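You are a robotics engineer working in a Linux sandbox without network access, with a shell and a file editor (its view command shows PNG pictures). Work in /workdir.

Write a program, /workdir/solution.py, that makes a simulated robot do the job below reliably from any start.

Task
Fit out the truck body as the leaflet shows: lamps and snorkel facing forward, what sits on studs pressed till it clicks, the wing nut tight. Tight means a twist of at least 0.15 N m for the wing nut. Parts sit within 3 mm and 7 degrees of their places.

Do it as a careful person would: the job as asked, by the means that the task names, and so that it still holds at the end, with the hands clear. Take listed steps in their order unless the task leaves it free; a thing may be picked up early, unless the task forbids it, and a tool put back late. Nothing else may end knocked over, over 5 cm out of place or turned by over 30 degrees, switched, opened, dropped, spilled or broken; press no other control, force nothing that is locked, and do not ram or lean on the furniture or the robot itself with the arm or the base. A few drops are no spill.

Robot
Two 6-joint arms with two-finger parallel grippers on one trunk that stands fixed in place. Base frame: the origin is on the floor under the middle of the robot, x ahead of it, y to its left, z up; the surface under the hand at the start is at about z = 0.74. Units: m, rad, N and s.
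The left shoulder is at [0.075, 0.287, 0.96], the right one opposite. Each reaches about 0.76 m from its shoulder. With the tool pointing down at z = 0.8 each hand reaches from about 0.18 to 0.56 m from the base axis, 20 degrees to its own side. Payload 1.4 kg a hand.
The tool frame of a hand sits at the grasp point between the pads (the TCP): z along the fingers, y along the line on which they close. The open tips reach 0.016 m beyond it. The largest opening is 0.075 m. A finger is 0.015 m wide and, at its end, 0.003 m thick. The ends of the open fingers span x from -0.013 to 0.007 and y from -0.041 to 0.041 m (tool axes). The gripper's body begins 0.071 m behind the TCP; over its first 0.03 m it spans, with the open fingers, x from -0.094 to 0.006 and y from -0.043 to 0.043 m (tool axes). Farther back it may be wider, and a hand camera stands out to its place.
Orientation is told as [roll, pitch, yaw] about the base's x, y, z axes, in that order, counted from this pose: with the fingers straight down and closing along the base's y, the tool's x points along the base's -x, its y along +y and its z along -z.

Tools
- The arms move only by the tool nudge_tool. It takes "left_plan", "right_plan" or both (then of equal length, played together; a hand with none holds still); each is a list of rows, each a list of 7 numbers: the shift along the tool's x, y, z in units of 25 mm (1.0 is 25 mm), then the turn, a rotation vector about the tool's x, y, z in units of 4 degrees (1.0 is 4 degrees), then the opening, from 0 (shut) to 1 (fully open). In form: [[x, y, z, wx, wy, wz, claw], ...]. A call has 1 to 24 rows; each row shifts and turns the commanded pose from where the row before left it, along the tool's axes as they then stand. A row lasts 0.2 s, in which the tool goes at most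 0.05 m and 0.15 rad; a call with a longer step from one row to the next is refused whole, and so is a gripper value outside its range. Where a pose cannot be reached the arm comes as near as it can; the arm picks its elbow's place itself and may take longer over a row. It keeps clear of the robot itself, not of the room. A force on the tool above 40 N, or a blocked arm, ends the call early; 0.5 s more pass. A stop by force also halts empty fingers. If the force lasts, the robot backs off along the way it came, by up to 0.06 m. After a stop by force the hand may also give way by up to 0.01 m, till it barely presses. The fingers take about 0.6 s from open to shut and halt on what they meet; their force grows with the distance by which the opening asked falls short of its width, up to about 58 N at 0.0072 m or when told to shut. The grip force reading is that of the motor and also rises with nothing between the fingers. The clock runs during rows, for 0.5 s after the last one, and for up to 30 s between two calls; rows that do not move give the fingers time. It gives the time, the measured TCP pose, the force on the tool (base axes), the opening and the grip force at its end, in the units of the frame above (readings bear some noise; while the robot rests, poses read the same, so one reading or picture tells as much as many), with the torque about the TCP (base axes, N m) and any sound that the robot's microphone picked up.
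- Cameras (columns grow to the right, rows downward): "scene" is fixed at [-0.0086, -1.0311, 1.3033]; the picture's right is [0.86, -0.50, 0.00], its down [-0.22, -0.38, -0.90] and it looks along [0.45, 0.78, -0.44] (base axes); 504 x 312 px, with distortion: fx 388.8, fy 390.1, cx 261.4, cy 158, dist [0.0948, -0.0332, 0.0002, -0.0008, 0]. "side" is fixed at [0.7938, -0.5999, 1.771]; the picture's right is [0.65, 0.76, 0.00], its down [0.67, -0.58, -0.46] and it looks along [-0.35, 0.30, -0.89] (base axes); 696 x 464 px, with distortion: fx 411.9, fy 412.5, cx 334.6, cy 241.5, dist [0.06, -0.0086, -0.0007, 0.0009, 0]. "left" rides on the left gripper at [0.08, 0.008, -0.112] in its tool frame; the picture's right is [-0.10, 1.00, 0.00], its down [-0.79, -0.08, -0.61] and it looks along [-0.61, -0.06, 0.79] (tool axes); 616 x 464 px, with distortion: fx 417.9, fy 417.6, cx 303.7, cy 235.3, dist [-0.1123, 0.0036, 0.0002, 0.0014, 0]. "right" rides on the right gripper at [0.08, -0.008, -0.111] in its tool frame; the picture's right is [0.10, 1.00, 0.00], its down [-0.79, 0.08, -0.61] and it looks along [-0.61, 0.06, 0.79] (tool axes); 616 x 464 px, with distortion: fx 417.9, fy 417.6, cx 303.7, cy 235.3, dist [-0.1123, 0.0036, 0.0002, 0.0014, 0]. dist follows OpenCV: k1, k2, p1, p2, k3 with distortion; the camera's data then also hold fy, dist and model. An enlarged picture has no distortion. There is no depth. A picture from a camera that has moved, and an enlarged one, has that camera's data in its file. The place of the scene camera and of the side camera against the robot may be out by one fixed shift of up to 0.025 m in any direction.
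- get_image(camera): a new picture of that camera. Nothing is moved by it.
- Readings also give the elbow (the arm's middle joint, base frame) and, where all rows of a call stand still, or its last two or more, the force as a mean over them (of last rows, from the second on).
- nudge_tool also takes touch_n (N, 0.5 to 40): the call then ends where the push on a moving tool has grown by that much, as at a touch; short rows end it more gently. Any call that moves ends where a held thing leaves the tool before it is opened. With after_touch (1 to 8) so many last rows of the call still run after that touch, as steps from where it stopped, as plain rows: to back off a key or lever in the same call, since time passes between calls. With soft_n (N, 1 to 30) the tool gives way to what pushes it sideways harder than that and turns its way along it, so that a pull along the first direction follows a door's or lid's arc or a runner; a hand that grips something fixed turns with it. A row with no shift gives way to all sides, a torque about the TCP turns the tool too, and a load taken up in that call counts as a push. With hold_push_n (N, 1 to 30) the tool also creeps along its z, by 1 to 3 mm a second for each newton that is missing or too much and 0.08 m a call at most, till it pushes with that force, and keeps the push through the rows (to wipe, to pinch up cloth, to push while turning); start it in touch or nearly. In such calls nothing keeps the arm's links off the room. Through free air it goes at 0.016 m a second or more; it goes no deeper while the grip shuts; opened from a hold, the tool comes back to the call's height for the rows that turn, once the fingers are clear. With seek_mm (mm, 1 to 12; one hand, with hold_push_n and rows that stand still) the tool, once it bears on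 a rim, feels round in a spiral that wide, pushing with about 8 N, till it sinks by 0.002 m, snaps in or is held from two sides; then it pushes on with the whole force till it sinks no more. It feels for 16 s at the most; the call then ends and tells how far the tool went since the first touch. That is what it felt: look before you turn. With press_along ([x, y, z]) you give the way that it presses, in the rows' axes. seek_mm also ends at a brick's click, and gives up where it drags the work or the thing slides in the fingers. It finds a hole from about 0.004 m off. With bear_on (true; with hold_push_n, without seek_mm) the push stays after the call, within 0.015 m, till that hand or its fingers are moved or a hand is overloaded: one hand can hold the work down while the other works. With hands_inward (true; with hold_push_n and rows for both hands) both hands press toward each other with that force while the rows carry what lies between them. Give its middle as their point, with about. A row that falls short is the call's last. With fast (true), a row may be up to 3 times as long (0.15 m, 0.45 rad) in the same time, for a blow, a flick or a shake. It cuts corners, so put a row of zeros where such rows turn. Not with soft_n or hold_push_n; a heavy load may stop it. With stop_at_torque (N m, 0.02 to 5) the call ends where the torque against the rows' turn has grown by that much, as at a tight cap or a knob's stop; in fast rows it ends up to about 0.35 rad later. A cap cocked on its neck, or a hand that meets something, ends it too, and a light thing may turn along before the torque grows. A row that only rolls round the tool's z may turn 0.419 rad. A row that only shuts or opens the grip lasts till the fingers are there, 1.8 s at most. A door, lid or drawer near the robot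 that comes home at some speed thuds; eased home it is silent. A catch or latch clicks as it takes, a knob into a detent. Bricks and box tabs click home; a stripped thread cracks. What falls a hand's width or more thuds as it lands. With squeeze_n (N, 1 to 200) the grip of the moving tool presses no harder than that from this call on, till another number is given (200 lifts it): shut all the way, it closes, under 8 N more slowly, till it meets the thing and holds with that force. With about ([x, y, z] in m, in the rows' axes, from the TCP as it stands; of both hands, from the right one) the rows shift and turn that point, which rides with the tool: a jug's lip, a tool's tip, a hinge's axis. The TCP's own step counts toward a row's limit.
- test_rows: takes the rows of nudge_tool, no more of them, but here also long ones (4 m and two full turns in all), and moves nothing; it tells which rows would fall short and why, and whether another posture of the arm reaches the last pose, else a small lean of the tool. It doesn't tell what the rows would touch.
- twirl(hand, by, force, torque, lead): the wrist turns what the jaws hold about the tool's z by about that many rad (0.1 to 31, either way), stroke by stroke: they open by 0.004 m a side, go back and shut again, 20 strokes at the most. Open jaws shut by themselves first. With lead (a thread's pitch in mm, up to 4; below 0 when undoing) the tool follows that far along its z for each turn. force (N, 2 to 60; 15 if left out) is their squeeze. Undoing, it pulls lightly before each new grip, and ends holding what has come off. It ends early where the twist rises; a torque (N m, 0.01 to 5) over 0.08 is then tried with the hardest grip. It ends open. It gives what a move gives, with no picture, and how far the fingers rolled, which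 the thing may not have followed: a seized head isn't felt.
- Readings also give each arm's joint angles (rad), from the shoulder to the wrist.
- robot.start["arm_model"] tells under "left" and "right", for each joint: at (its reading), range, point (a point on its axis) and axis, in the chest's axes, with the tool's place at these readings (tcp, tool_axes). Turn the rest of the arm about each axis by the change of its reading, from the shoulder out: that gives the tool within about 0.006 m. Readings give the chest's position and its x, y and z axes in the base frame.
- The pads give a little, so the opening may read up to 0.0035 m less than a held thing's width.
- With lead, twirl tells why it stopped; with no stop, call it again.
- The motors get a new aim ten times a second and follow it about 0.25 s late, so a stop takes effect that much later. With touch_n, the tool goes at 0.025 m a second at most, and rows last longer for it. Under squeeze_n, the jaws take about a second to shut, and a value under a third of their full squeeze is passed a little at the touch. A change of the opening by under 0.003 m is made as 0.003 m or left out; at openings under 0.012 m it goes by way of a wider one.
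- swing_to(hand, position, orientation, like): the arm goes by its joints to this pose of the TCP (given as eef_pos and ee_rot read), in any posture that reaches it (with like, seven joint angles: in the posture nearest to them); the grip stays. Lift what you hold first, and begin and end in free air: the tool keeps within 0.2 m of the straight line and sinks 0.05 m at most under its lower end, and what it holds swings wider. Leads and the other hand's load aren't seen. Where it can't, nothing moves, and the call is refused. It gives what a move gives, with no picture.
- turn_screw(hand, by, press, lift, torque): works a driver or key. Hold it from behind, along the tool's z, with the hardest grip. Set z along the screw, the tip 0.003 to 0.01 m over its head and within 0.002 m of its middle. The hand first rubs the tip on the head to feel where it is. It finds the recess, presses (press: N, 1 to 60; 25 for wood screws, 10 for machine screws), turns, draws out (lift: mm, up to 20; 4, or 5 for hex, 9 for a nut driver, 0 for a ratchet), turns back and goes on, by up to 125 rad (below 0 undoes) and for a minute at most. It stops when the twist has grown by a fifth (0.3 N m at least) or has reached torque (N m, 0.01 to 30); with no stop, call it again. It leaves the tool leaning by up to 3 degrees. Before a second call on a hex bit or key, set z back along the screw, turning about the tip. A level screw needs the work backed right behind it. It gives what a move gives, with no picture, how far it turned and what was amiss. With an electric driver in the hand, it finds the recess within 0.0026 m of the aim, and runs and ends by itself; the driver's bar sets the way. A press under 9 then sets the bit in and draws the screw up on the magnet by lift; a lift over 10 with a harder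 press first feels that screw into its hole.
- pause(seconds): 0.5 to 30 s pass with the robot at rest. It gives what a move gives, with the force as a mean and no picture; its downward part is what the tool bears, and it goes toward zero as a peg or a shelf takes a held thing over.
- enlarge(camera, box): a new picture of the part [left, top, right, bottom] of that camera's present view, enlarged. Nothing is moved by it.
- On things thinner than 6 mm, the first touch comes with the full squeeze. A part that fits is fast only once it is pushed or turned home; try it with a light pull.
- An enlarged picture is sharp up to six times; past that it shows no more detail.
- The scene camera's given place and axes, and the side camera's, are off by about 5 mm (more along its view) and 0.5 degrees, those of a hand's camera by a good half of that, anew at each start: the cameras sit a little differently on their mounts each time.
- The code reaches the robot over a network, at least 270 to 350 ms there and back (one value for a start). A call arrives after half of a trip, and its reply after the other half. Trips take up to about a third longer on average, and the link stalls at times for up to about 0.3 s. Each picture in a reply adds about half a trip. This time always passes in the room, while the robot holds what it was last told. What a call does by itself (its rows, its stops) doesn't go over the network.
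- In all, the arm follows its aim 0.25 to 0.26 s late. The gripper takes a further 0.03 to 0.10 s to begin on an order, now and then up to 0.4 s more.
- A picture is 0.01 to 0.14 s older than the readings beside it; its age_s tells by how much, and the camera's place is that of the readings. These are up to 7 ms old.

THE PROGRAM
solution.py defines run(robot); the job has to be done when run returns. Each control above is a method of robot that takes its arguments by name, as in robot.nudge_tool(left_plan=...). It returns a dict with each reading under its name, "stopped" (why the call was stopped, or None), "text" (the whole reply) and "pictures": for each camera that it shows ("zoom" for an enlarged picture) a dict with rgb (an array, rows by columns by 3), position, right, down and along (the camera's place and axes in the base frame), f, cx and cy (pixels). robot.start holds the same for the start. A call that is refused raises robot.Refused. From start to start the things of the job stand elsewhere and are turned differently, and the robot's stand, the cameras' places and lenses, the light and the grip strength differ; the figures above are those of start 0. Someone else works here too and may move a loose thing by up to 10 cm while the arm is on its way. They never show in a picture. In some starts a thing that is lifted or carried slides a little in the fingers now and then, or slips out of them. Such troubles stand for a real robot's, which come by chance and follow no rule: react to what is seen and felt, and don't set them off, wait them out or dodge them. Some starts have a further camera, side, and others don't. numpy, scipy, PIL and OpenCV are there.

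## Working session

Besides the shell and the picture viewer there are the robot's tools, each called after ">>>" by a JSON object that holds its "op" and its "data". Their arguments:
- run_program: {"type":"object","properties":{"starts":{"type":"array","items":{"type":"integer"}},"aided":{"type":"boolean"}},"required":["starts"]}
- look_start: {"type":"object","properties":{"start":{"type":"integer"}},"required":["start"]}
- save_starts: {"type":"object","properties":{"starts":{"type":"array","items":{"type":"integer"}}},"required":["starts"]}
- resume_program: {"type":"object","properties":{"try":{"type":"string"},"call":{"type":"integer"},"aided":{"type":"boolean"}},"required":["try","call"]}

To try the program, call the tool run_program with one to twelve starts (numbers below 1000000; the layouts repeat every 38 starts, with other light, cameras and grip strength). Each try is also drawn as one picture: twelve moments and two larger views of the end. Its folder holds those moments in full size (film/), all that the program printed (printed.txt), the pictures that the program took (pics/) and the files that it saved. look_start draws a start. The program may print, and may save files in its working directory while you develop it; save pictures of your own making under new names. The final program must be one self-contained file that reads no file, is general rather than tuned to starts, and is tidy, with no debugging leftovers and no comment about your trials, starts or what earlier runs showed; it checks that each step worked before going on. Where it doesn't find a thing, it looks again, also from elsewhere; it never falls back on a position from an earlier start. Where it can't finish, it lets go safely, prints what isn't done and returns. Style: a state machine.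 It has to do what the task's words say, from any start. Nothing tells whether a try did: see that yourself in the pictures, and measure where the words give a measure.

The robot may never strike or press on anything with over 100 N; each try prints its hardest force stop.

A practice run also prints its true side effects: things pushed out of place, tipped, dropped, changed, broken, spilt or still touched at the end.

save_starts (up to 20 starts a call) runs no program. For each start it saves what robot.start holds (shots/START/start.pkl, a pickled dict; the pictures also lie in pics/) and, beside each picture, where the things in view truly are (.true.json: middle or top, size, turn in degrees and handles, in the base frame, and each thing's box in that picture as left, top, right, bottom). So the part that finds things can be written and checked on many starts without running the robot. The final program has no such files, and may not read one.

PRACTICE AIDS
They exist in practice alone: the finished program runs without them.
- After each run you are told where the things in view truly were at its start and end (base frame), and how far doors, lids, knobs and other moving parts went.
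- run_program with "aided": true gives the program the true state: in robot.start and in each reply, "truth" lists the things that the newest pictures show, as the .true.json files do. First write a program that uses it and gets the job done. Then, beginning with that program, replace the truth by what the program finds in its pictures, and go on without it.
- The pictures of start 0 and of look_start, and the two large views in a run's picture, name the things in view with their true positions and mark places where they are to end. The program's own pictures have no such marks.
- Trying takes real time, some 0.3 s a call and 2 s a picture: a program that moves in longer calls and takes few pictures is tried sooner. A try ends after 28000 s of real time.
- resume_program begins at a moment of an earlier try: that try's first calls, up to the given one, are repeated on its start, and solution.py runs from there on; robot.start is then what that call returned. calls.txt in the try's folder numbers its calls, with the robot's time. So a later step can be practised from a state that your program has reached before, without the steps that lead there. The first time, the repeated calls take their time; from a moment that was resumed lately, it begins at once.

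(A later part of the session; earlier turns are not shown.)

View /workdir/tmp/a.png

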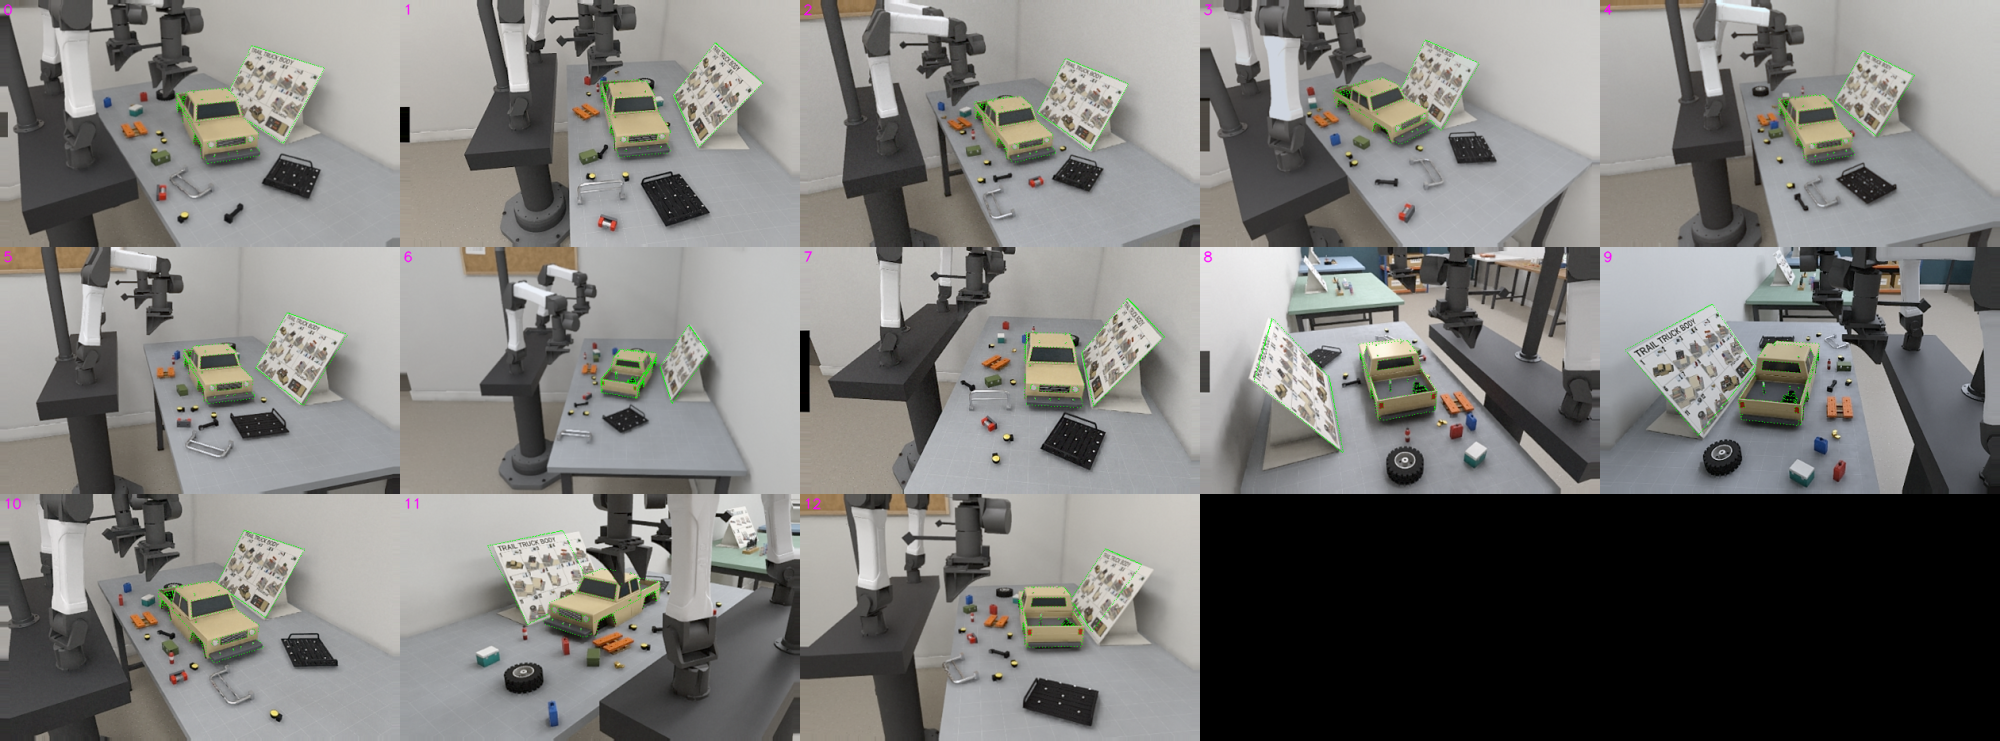

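```bash
cd /workdir; wc -l src/*.py dev/*.py; cat src/a_geometry.py
```

```text
   186 src/a_geometry.py
   206 src/b_shapes.py
   351 src/c_vision.py
   160 src/d_arm.py
    67 src/e_parts.py
   263 src/f_world.py
   213 src/g_motion.py
   163 src/h_survey.py
   131 dev/ba.py
    11 dev/data.py
    37 dev/devlog.py
    32 dev/errfit.py
    19 dev/exp1.py
    30 dev/exp2.py
    29 dev/exp3.py
    20 dev/exp4.py
    32 dev/fixedcal.py
    60 dev/init0.py
    40 dev/k0.py
    15 dev/lib.py
     9 dev/mk_fingers.py
    27 dev/reach.py
     7 dev/run_ba.py
     5 dev/show.py
    50 dev/survey.py
    19 dev/survey2.py
    24 dev/survey3.py
    30 dev/survey4.py
    15 dev/t1.py
    15 dev/t2.py
    25 dev/t3.py
    16 dev/t4.py
    18 dev/t5.py
    19 dev/tri.py
    21 dev/util.py
  2365 total
"""Fits out a model truck body as its leaflet shows, with two arms that are guided by their hand cameras."""
import dataclasses
import functools
import itertools

import cv2
import numpy as np
from scipy import ndimage
from scipy.linalg import block_diag
from scipy.sparse.csgraph import dijkstra
from scipy.spatial import ConvexHull
from scipy.spatial.distance import cdist
from scipy.spatial.transform import Rotation

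MM = 1e-3
DEG = np.pi / 180
TABLE_Z = 0.74
X, Y, Z = np.eye(3)
inv = np.linalg.inv
norm = np.linalg.norm


# ---------------------------------------------------------------- poses

def rot_x(a):
    c, s = np.cos(a), np.sin(a)
    return np.array([[1, 0, 0], [0, c, -s], [0, s, c]])


def rot_y(a):
    c, s = np.cos(a), np.sin(a)
    return np.array([[c, 0, s], [0, 1, 0], [-s, 0, c]])


def rot_z(a):
    c, s = np.cos(a), np.sin(a)
    return np.array([[c, -s, 0], [s, c, 0], [0, 0, 1]])


def rot_of(vector):
    return cv2.Rodrigues(np.array(vector, float))[0]


def vector_of(rotation):
    return Rotation.from_matrix(rotation).as_rotvec()


def pose(rotation=np.eye(3), position=(0, 0, 0)):
    matrix = np.eye(4)
    matrix[:3, :3], matrix[:3, 3] = rotation, position
    return matrix


def shift(offset):
    return pose(position=offset)


def pose_of(step):
    """The pose of a six-vector: a shift and a rotation vector."""
    return pose(rot_of(step[3:]), step[:3])


def step_of(matrix):
    return np.r_[matrix[:3, 3], vector_of(matrix[:3, :3])]


def carry(matrix, points):
    return np.asarray(points) @ matrix[:3, :3].T + matrix[:3, 3]


def unit(vector):
    return vector / (norm(vector, axis=-1, keepdims=True) + 1e-12)


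def skew(v):
    return np.array([[0, -v[2], v[1]], [v[2], 0, -v[0]], [-v[1], v[0], 0]])


def adjoint(matrix):
    """Takes a small step in the axes of a pose to the same step in the axes of its parent."""
    rotation = matrix[:3, :3]
    return np.block([[rotation, skew(matrix[:3, 3]) @ rotation], [np.zeros((3, 3)), rotation]])


def gap(a, b):
    """Distance and angle between two poses."""
    step = step_of(inv(a) @ b)
    return norm(step[:3]), norm(step[3:])


# ---------------------------------------------------------------- convex solids (corner points in mm)

def box(xs, ys, zs):
    return np.array(list(itertools.product(xs, ys, zs)), float)


def rounded(corners, radius):
    """A body with eight corners whose edges are rounded off."""
    outward = np.sign(corners - corners.mean(0))
    arcs = unit(box((0, 1), (0, 1), (0, 1))[1:])
    return (corners[:, None] + radius * outward[:, None] * (arcs - 1)).reshape(-1, 3)


def prism(outline, axis, ends):
    return np.array([np.insert(np.array(point, float), axis, end) for point in outline for end in ends])


def lathe(profile, axis=2, at=(0, 0, 0), sides=24):
    """A body of revolution from (radius, height) pairs."""
    angles = (np.arange(sides) + 0.5) * 2 * np.pi / sides
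    grow = 2 / (1 + np.cos(np.pi / sides))
    rings = [prism(grow * radius * np.c_[np.cos(angles), np.sin(angles)], axis, (height,)) for radius, height in profile]
    return np.vstack(rings) + at


def disc(radius, ends, axis=2, at=(0, 0, 0), sides=24):
    return lathe([(radius, end) for end in ends], axis, at, sides)


def rod(start, end, radius):
    start, end = np.array(start, float), np.array(end, float)
    along = unit(end - start)
    across = unit(np.cross(along, (0.8, 0.59, 0.1)))
    return disc(radius, (0, norm(end - start)), sides=10) @ np.array([across, np.cross(along, across), along]) + start


def hoop(half, top, foot, bend, radius, axis, at):
    """The rods of an upright hoop that spans the given axis."""
    side = [(half, foot)] + [(half - bend + bend * np.cos(a), top - bend + bend * np.sin(a))
                             for a in np.linspace(0, np.pi / 2, 4)]
    path = [np.eye(3)[axis] * u + Z * v + at for u, v in side + [(-u, v) for u, v in side[::-1]]]
    return [rod(a, b, radius) for a, b in zip(path, path[1:])]


class Hull:
    """A convex solid: its planes and its edges."""

    def __init__(self, corners):
        self.corners = corners * MM
        hull = ConvexHull(self.corners)
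        self.planes = np.unique(hull.equations.round(7), axis=0)
        self.middle = (self.corners.min(0) + self.corners.max(0)) / 2
        self.radius = norm(self.corners - self.middle, axis=1).max()
        normals = hull.equations[:, :3]
        edges = [(*np.delete(hull.simplices[face], k), face, other)
                 for face, others in enumerate(hull.neighbors) for k, other in enumerate(others)
                 if other > face and normals[face] @ normals[other] < 0.9999]
        edges = np.array(edges)
        self.ends, self.sides = edges[:, :2], normals[edges[:, 2:]]


class Shape:
    """A thing's look: convex pieces, each (corners, paint, edges). Edges is 'all', 'outline' or 'none'."""

    def __init__(self, pieces):
        self.hulls = [Hull(piece[0]) for piece in pieces]
        self.paints = [piece[1] for piece in pieces]
        self.middles = np.array([hull.middle for hull in self.hulls])
        self.radii = np.array([hull.radius for hull in self.hulls])
        self.corners = np.vstack([hull.corners for hull in self.hulls])
        self.middle = (self.corners.min(0) + self.corners.max(0)) / 2
        self.radius = norm(self.corners - self.middle, axis=1).max()
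        first = np.cumsum([0] + [len(hull.corners) for hull in self.hulls])
        shown = [k for k, piece in enumerate(pieces) if piece[2] != 'none'] or [0]
        self.ends = np.vstack([self.hulls[k].ends + first[k] for k in shown])
        self.sides = np.vstack([self.hulls[k].sides for k in shown])
        self.piece = np.concatenate([np.full(len(self.hulls[k].ends), k) for k in shown])
        creased = np.array([piece[2] == 'all' for piece in pieces])[self.piece]
        self.crease = creased & ((self.sides[:, 0] * self.sides[:, 1]).sum(1) < 0.75)

    def cast(self, eye, rays):
        """For unit rays from one point: distance, piece and face normal of the first hit."""
        depth, piece, normal = np.full(len(rays), np.inf), np.full(len(rays), -1), np.zeros((len(rays), 3))
        offsets = self.middles - eye
        along = offsets @ rays.T
        near = ((offsets ** 2).sum(1)[:, None] - along ** 2 < self.radii[:, None] ** 2) & (along > -self.radii[:, None])
        for k in np.flatnonzero(near.any(1)):
            which, planes = np.flatnonzero(near[k]), self.hulls[k].planes
            slope = rays[which] @ planes[:, :3].T + 1e-12
            reach = -(planes[:, :3] @ eye + planes[:, 3]) / slope
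            entries = np.where(slope < 0, reach, -np.inf)
            face = entries.argmax(1)
            entry = entries[np.arange(len(which)), face]
            hit = (entry > 0) & (entry < np.where(slope > 0, reach, np.inf).min(1)) & (entry < depth[which])
            depth[which[hit]], piece[which[hit]], normal[which[hit]] = entry[hit], k, planes[face[hit], :3]
        return depth, piece, normal
```

```bash
cd /workdir; cat src/b_shapes.py src/e_parts.py
```

```text
# ---------------------------------------------------------------- the things (mm; x forward, z up, origin under the middle)

SIDES = (1, -1)


def stud(x, y, z, square=False):
    half, shank, top, tip = 2.1, 4.3, 5.8, 1.5
    if square:
        corners = np.vstack([box((-half, half), (-half, half), (0, shank)), box((-tip, tip), (-tip, tip), (top,))])
    else:
        corners = lathe([(half, 0), (half, shank), (tip, top)], sides=12)
    return corners + (x, y, z), 'steel', 'outline'


def pane(corners, thickness, paint='glass'):
    return np.vstack([corners, np.array(corners) - thickness]), paint, 'outline'


def truck_cab():
    back, front, half, belt = -83.2, 74.2, 94.8, 86.6
    roof_back, roof_front, roof_half, roof = -78.4, 41.8, 80.5, 148.6
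    cab = np.vstack([box((back, front), (-half, half), (belt - 5,)), box((roof_back, roof_front), (-roof_half, roof_half), (roof,))])
    pieces = [(rounded(cab, 3.3), 'tan', 'outline')]
    for low, high, inward in (((72.8, 82.6, 91.7), (45.8, 72.4, 140.7), X), ((-82.5, 66.6, 105.0), (-80.0, 59.8, 138.7), -X)):
        pieces.append(pane([np.multiply(corner, (1, side, 1)) for corner in (low, high) for side in SIDES], inward))
    low_y, low_z, high_y, high_z = 91.4, 95.2, 82.3, 138.6
    for (a, b), (c, d) in (((-74.2, -21.6), (-69.9, -22.1)), ((-14.0, 62.7), (-13.9, 36.8))):
        for side in SIDES:
            pieces.append(pane(np.vstack([box((a, b), (side * low_y,), (low_z,)), box((c, d), (side * high_y,), (high_z,))]), side * Y))
    for x, y in ((23.1, 48.0), (-61.2, 58.0)):
        pieces += [stud(x, side * y, roof) for side in SIDES]
    return pieces


def truck_front():
    half, nose, hood, bumper = 94.9, 204.8, 85.9, 35.3
    pieces = [(rounded(box((-82, nose), (-half, half), (58, hood)), 1.0), 'tan', 'outline'),
              (rounded(box((192, nose), (-half, half), (14.5, 80)), 5), 'tan', 'outline'),
              (box((-94, 82), (-half, half), (4, 70)), 'tan', 'none'),
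              (box((-215, 195), (-62, 62), (0, 58)), 'black', 'none'),
              (rounded(box((200, 241.6), (-89.7, 89.5), (21.2, bumper)), 2.2), 'bumper', 'outline'),
              (box((nose - 1, 206.8), (-49.7, 49.5), (53.8, 78.8)), 'grille', 'outline'),
              stud(95.7, -79.8, hood, True)]
    stud_x = 226.1
    for side in SIDES:
        pieces += [(disc(10.4, (nose - 1, 207.7), 0, (0, side * 67.9, 68.2)), 'steel', 'outline'),
                   stud(stud_x, side * 62.0, bumper), stud(stud_x, side * 14.0, bumper)]
        pieces += [(box((x - 6.7, x + 6.7), (side * 94, side * 96.7), (72.6, 75.2)), 'black', 'outline') for x in (-65.0, -2.9)]
        for x in (138.0, -152.0):
            arch = [(x + way * u, side * 94.5, v) for way in SIDES for u, v in ((56.4, 10), (39.2, 51.0), (33.5, 56.6))]
            pieces += [(rod(arch[a], arch[b], 2.4), 'black', 'outline') for a, b in ((0, 1), (2, 5), (3, 4))]
            pieces += [(prism([(x + way * 58, 10), (x + way * 40, 58), (x + way * 68, 58), (x + way * 68, 10)], 1,
                              (side * 90, side * half)), 'tan', 'none') for way in SIDES]
    return pieces


def truck_bed():
    half, tail, front, floor, top, wall = 94.9, -231.9, -84.2, 62.7, 87.1, 4.9
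    pieces = [(box((tail + 2, front), (2 - half, half - 2), (floor - 4, floor)), 'slate', 'none'),
              (rounded(box((tail, tail + wall), (-half, half), (12.7, top)), 2.1), 'tan', 'outline'),
              (box((front - 2.0, front + 2), (-half + 2, half - 2), (58, top - 2)), 'tan', 'none'),
              (rounded(box((-244.1, -225), (-87.9, 87.9), (17.5, 33.0)), 3.9), 'bumper', 'outline')]
    for side in SIDES:
        pieces += [(rounded(box((tail, front), (side * (half - wall), side * half), (58, top)), 1.7), 'tan', 'outline'),
                   (box((-232.7, tail + 1), (side * 76.2, side * 90.1), (56.9, 78.2)), 'red', 'outline'),
                   stud(-113.0, -49.9 + side * 14.0, floor)]
    post = (-157.0, 38.3, 0)
    pieces += [(disc(2.8, (floor, 92), at=post, sides=12), 'iron', 'outline'), (disc(2.5, (92, 104.6), at=post, sides=12), 'steel', 'outline')]
    x, y, deep, wide, rim, pitch, thick = -198.0, -52.1, 8.7, 17.8, 76.5, 11.0, 2.6
    far = pitch + deep + thick
    pieces += [(box((x + a, x + b), (y - wide - thick, y + wide + thick), (floor, rim)), 'black', 'all')
               for a, b in ((-far, thick - far), (deep - pitch, pitch - deep), (far - thick, far))]
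    pieces += [(box((x - far, x + far), (y + side * wide, y + side * (wide + thick)), (floor, rim)), 'black', 'all') for side in SIDES]
    return pieces + [(disc(10.5, (floor, 76.6), at=(-158.0, -52.0, 0)), 'black', 'all')]


def truck():
    return truck_cab() + truck_front() + truck_bed()


def slab(length, width, low, high):
    return box((-length / 2, length / 2), (-width / 2, width / 2), (low, high))


def rack():
    deck, middle = 11.4, -10.1
    pieces = [(slab(136.0, 155.7, 0, deck), 'black', 'outline')]
    for side in SIDES:
        pieces += [(corners, 'black', 'outline') for corners in hoop(50.8, 27.9, deck, 8.6, 2.7, 0, (-12.0, side * 77.1, 0))]
        pieces += [stud(60.3, side * y, deck, True) for y in (19.1, 57.3)]
        pieces += [stud(middle + way * 29.0, side * 47.2, deck) for way in SIDES] + [stud(-10.1 + side * 16.0, 0, deck)]
    return pieces


def lamp():
    middle, rim = (0, 0, 18.6), 10.0
    return [(slab(13.7, 13.4, 0, 9.7), 'black', 'outline'),
            (lathe([(5.0, -7), (8.4, -3), (rim, 1.1), (rim, 5.1)], 0, middle), 'black', 'outline'),
            (disc(8.8, (6, 7.0), 0, middle), 'yellow', 'outline')]


def board():
    top = 7.6
    return [(slab(99.6, 27.7, 0, top), 'orange', 'all')] + \
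           [(disc(2.9, (top - -0.1, top + 1 / 20), at=(side * 29.0, 0, 0), sides=12), 'hole', 'outline') for side in SIDES]


def pallet():
    return [(slab(64, 80, 0, 4), 'wood', 'outline')] + [(slab(7, 80, 4, 12) + (side * 16, 0, 0), 'wood', 'outline') for side in SIDES]


def latches(spacing, reach, low, high):
    return [(slab(6, 1, low, high) + (way * spacing, side * (reach - 1 / 2), 0), 'steel', 'outline') for way in SIDES for side in SIDES]


def case():
    return [(rounded(slab(56.5, 34.5, 0, 28.0), 1.1), 'green', 'outline')] + latches(14.0, 18.1, 15.2, 23.9)


def snorkel():
    back, front, low, top, half = -5.7, 9.3, 56.8, 70.2, 5.2
    head = prism([(back, low), (front, low), (front, top), (-1.0, top), (back, 65.3)], 1, (-half, half))
    return [(slab(19.4, 17.3, 0, 10.5), 'black', 'outline'), (disc(5.7, (9, 58), sides=16), 'black', 'outline'),
            (head, 'black', 'outline'), (box((7, front + 4 / 5), (-5, 5), (58, 69)), 'grille', 'none')]


def winch():
    plate, inner, outer = 8.2, 10.9, 22.9
    return [(slab(21.6, 46.0, 0, plate), 'grey', 'all'), (disc(8.9, (-inner, inner), 1, (0, 0, 17.0)), 'steel', 'outline')] + \
           [(rounded(slab(20.0, outer - inner, plate - 1, 26.9) + (0, side * (inner + outer) / 2, 0), 3.0), 'red', 'outline')
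            for side in SIDES]


def bull_bar():
    half, rung = 62.0, 42.0
    return [(corners, 'steel', 'outline') for corners in hoop(half, 72.8, 9, 16.1, 4, 1, (0, 0, 0))] + \
           [(rod((0, -half, rung), (0, half, rung), 5 / 2), 'steel', 'outline')] + \
           [(slab(22.2, 14.0, 0, 10.0) + (0, side * half, 0), 'steel', 'all') for side in SIDES]


def can(paint):
    body = np.vstack([slab(15.4, 33.5, 0, 37.1), slab(14.5, 25.7, 30, 40.1)])
    return [(body, paint, 'outline'), (disc(3.9, (41.5, 44.7), sides=16), 'black', 'outline'), (slab(2, 26, 40, 45), paint, 'none')]


def cooler():
    seam = 27.9
    return [(rounded(slab(34.2, 49.9, 0, seam + 1), 0.2), 'teal', 'outline'), (rounded(slab(34.8, 50.8, seam, 36.3), 2.2), 'white', 'outline')]


def extinguisher():
    radius = 6.8
    return [(lathe([(radius, 0), (radius, 33.5), (5.9, 36.2), (2.1, 39.5)]), 'red', 'outline'),
            (disc(radius + 1 / 10, (16.2, 26.9)), 'white', 'outline'), (disc(2, (39, 44), sides=8), 'steel', 'none'),
            (disc(4.1, (44.0, 45.9), sides=16), 'black', 'outline')]


def ring(inner, outer, ends, count=12):
    """The sectors of a thick-walled tube."""
    angles = np.linspace(0, 2 * np.pi / count, 3)
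    outline = np.vstack([outer * np.c_[np.cos(angles), np.sin(angles)], inner * np.c_[np.cos(angles), np.sin(angles)][::2]])
    return [prism(outline, 2, ends) @ rot_z(k * angles[-1]) for k in range(count)]


def tyre():
    top, tread, rim, hub, web = 34.0, 45.5, 25.3, 7.6, 13
    return [(corners, 'black', 'outline') for corners in ring(rim, tread, (0, top), 16)] + \
           [(corners, 'white', 'outline') for corners in ring(23, rim, (web, top), 16)] + \
           [(disc(rim, (0, web)), 'white', 'none'), (disc(hub, (web, top)), 'white', 'outline'),
            (disc(3.1, (top, top + 1 / 5), sides=16), 'hub', 'outline')]


def wing_nut():
    wing = [(5, 1.9), (15.3, 7.8), (16.0, 13.0), (15.5, 17.1), (13.4, 18.6), (9.5, 18.1), (5, 10.9)]
    thick = 1.3
    return [(disc(6.6, (0, 10.5)), 'brass', 'outline')] + \
           [(prism([(side * u, v) for u, v in wing], 0, (-thick, thick)), 'brass', 'outline') for side in SIDES]


def leaflet():
    return [(prism([(0, 0), (2, 0), (151, 259), (149, 260)], 1, (-212, 212)), 'white', 'outline'),
            (prism([(6, 0), (180, 0), (130, 215)], 1, (-190, 190)), 'white', 'none')]


def finger():
    """The finger on the tool's +y side, when shut."""
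    base, knee, tip, front = -59.9, -8.1, 16.1, 5.6
    back_knee, back_tip = -25.0, -6.1
    ribs = [((front, 2.8, tip - 1), (back_tip, 2.2, tip)), ((front, 6.4, knee), (back_knee, 5.0, knee)),
            ((front, 15.9, -32.2), (-38.8, 8.0, -30.6)), ((front, 26.6, base), (-64.0, 17.3, base))]
    pieces = [(np.array([(x, y * outer, z) for x, y, z in lower + upper for outer in (0, 1)]), 'finger', 'outline')
              for lower, upper in zip(ribs, ribs[1:])]
    return pieces + [(box((-94, front), (0, 21), (-71.0, base)), 'finger', 'none')]


def palm():
    return [(box((-80, -8), (-48, 48), (-92, -78)), 'finger', 'none'), (box((-80, 5), (-45, 45), (-80, -68)), 'finger', 'none'),
            (disc(29, (-200, -90), at=(-44, 0, 0), sides=12), 'finger', 'none')]


def stand():
    """The robot's own table, mast and shoulders."""
    return [(box((-90, 165), (-437, 437), (700, 865)), 'black', 'none'), (disc(45, (860, 1500), at=(-10, 0, 0), sides=8), 'black', 'none')] + \
           [(disc(55, (860, 1010), at=(65, side * 300, 0), sides=8), 'black', 'none') for side in SIDES]


# ---------------------------------------------------------------- the parts: how each can be held, and where it belongs

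@dataclasses.dataclass
class Kind:
    """What is known of a kind of thing beforehand. Lengths are in mm, in the thing's own axes."""
    pieces: object
    pinches: tuple = ()     # (point, closing axis, width, how far the fingertips may reach past the point)
    folds: int = 1          # it is the same again after this part of a turn about its z
    pegs: tuple = ((0, 0),)  # where studs, or the walls of a holder, first meet it
    entry: float = 6        # how high over its seat they do so
    clicks: bool = True
    rests: tuple = (np.eye(3),)  # how it may lie on the table
    wobble: float = 0.3     # and by how many degrees it may lean from that

    def solid(self):
        return Solid(self.pieces())

    def twins(self):
        return poses(turns(2, np.arange(self.folds) * 2 * np.pi / self.folds), np.zeros(3))

    def grasps(self):
        """Tool poses in the thing's axes with their widths, and what each costs for being shallow."""
        found = []
        for point, axis, width, depths in self.pinches:
            start = -Z if abs(axis[2]) < 0.5 else X
            for angle, side, depth in itertools.product(np.arange(-180, 180, 7.5) * DEG, SIDES, depths):
                along = rot_of(axis * angle) @ start
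                tool = pose(np.c_[np.cross(side * axis, along), side * axis, along], MM * (point + along * (depth - 16)))
                found.append((tool, width * MM, (max(depths) - depth) / max(depths)))
        tools, widths, costs = (np.array(column) for column in zip(*found))
        balls = np.array([placed(tool, hand_balls(width + 5 * MM)) for tool, width in zip(tools, widths)])
        free = clearance(balls, [(self.solid, np.eye(4))], -1) > 0.3 * MM
        return tools[free], widths[free], costs[free]


KINDS = {
    'truck': Kind(truck), 'pallet': Kind(pallet, folds=2), 'leaflet': Kind(leaflet), 'stand': Kind(stand),
    'rack': Kind(rack, (((-10.1, 0, 14.5), X, 36.2, (2,)), ((-5, 77.1, 28), Y, 5.4, (12, 8)), ((-5, -77.1, 28), Y, 5.4, (12, 8))),
                 pegs=((42, 48), (42, -48), (-42, 58), (-42, -58))),
    'lamp': Kind(lamp, (((2.5, 0, 18.6), Y, 20, (7, 5, 3)),), rests=(rot_y(-90 * DEG),)),
    'board': Kind(board, (((0, 0, 5), Y, 28, (3.5, 2, 0.5)),), 2, ((29, 0), (-29, 0))),
    'case': Kind(case, (((0, 0, 21), Y, 35, (10, 6)), ((0, 0, 21), X, 57, (10, 6))), 2, ((16, 0), (-16, 0))),
    'snorkel': Kind(snorkel, (((0, 0, 30), X, 11.4, (7, 4)), ((0, 0, 30), Y, 11.4, (7, 4)), ((0, 0, 63), Y, 10.4, (10, 6))),
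                    rests=(rot_x(93 * DEG), rot_x(-93 * DEG)), wobble=1),
    'winch': Kind(winch, (((0, 0, 18), Y, 46, (9, 5)), ((0, 0, 17), X, 18, (7, 5))), 2, ((0, 14), (0, -14)), rests=(rot_y(93 * DEG),), wobble=1),
    'bull bar': Kind(bull_bar, (((0, 0, 72), X, 8, (10, 6)), ((0, 62, 28), Y, 8, (6, 3)), ((0, -62, 28), Y, 8, (6, 3))), 2, ((0, 62), (0, -62)),
                     rests=(rot_y(96 * DEG), np.eye(3))),
    'water can': Kind(lambda: can('blue'), (((0, 0, 31), Y, 33.5, (8, 5)), ((0, 0, 33), X, 15.4, (8, 5))), 2, ((0, 17), (0, -17)), 14, False),
    'fuel can': Kind(lambda: can('red'), (((0, 0, 31), Y, 33.5, (8, 5)), ((0, 0, 33), X, 15.4, (8, 5))), 2, ((0, 17), (0, -17)), 14, False),
    'cooler': Kind(cooler, (((0, 0, 28), Y, 50.5, (10, 6)), ((0, 0, 28), X, 35, (10, 6))), 2, ((0, 14), (0, -14))),
    'extinguisher': Kind(extinguisher, (((0, 0, 28), Y, 13.6, (8, 5)),), 24, entry=14, clicks=False),
    'tyre': Kind(tyre, (((0, 0, 29), Y, 15.2, (6, 4)), ((0, 34.5, 27), Y, 23.5, (7, 4))), 24, entry=42, clicks=False),
    'nut': Kind(wing_nut, (((0, 0, 14), Y, 32, (6, 4, 2)),), 2, entry=8, clicks=False, rests=(rot_y(95 * DEG),), wobble=8),
}

# in the leaflet's order: the kind, what it goes on, and where (mm)
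JOB = [('rack', 'truck', (-19.0, 0, 148.6))] + [('lamp', 'rack', (60.3, y, 11.4)) for y in (57.3, 19.1, -19.1, -57.3)] + \
      [('board', 'rack', (-10.1, y, 11.4)) for y in (47.2, -47.2)] + \
      [('case', 'rack', (-10.1, 0, 11.4)), ('snorkel', 'truck', (95.7, -79.8, 85.9)), ('winch', 'truck', (226.1, 0, 35.3)),
       ('bull bar', 'truck', (226.1, 0, 35.3)), ('water can', 'truck', (-187.0, -52.1, 62.7)), ('fuel can', 'truck', (-209.0, -52.1, 62.7)),
       ('cooler', 'truck', (-113.0, -49.9, 62.7)), ('extinguisher', 'truck', (-158.0, -52.0, 62.7)),
       ('tyre', 'truck', (-157.0, 38.3, 62.7)), ('nut', 'truck', (-157.0, 38.3, 96.7))]
```

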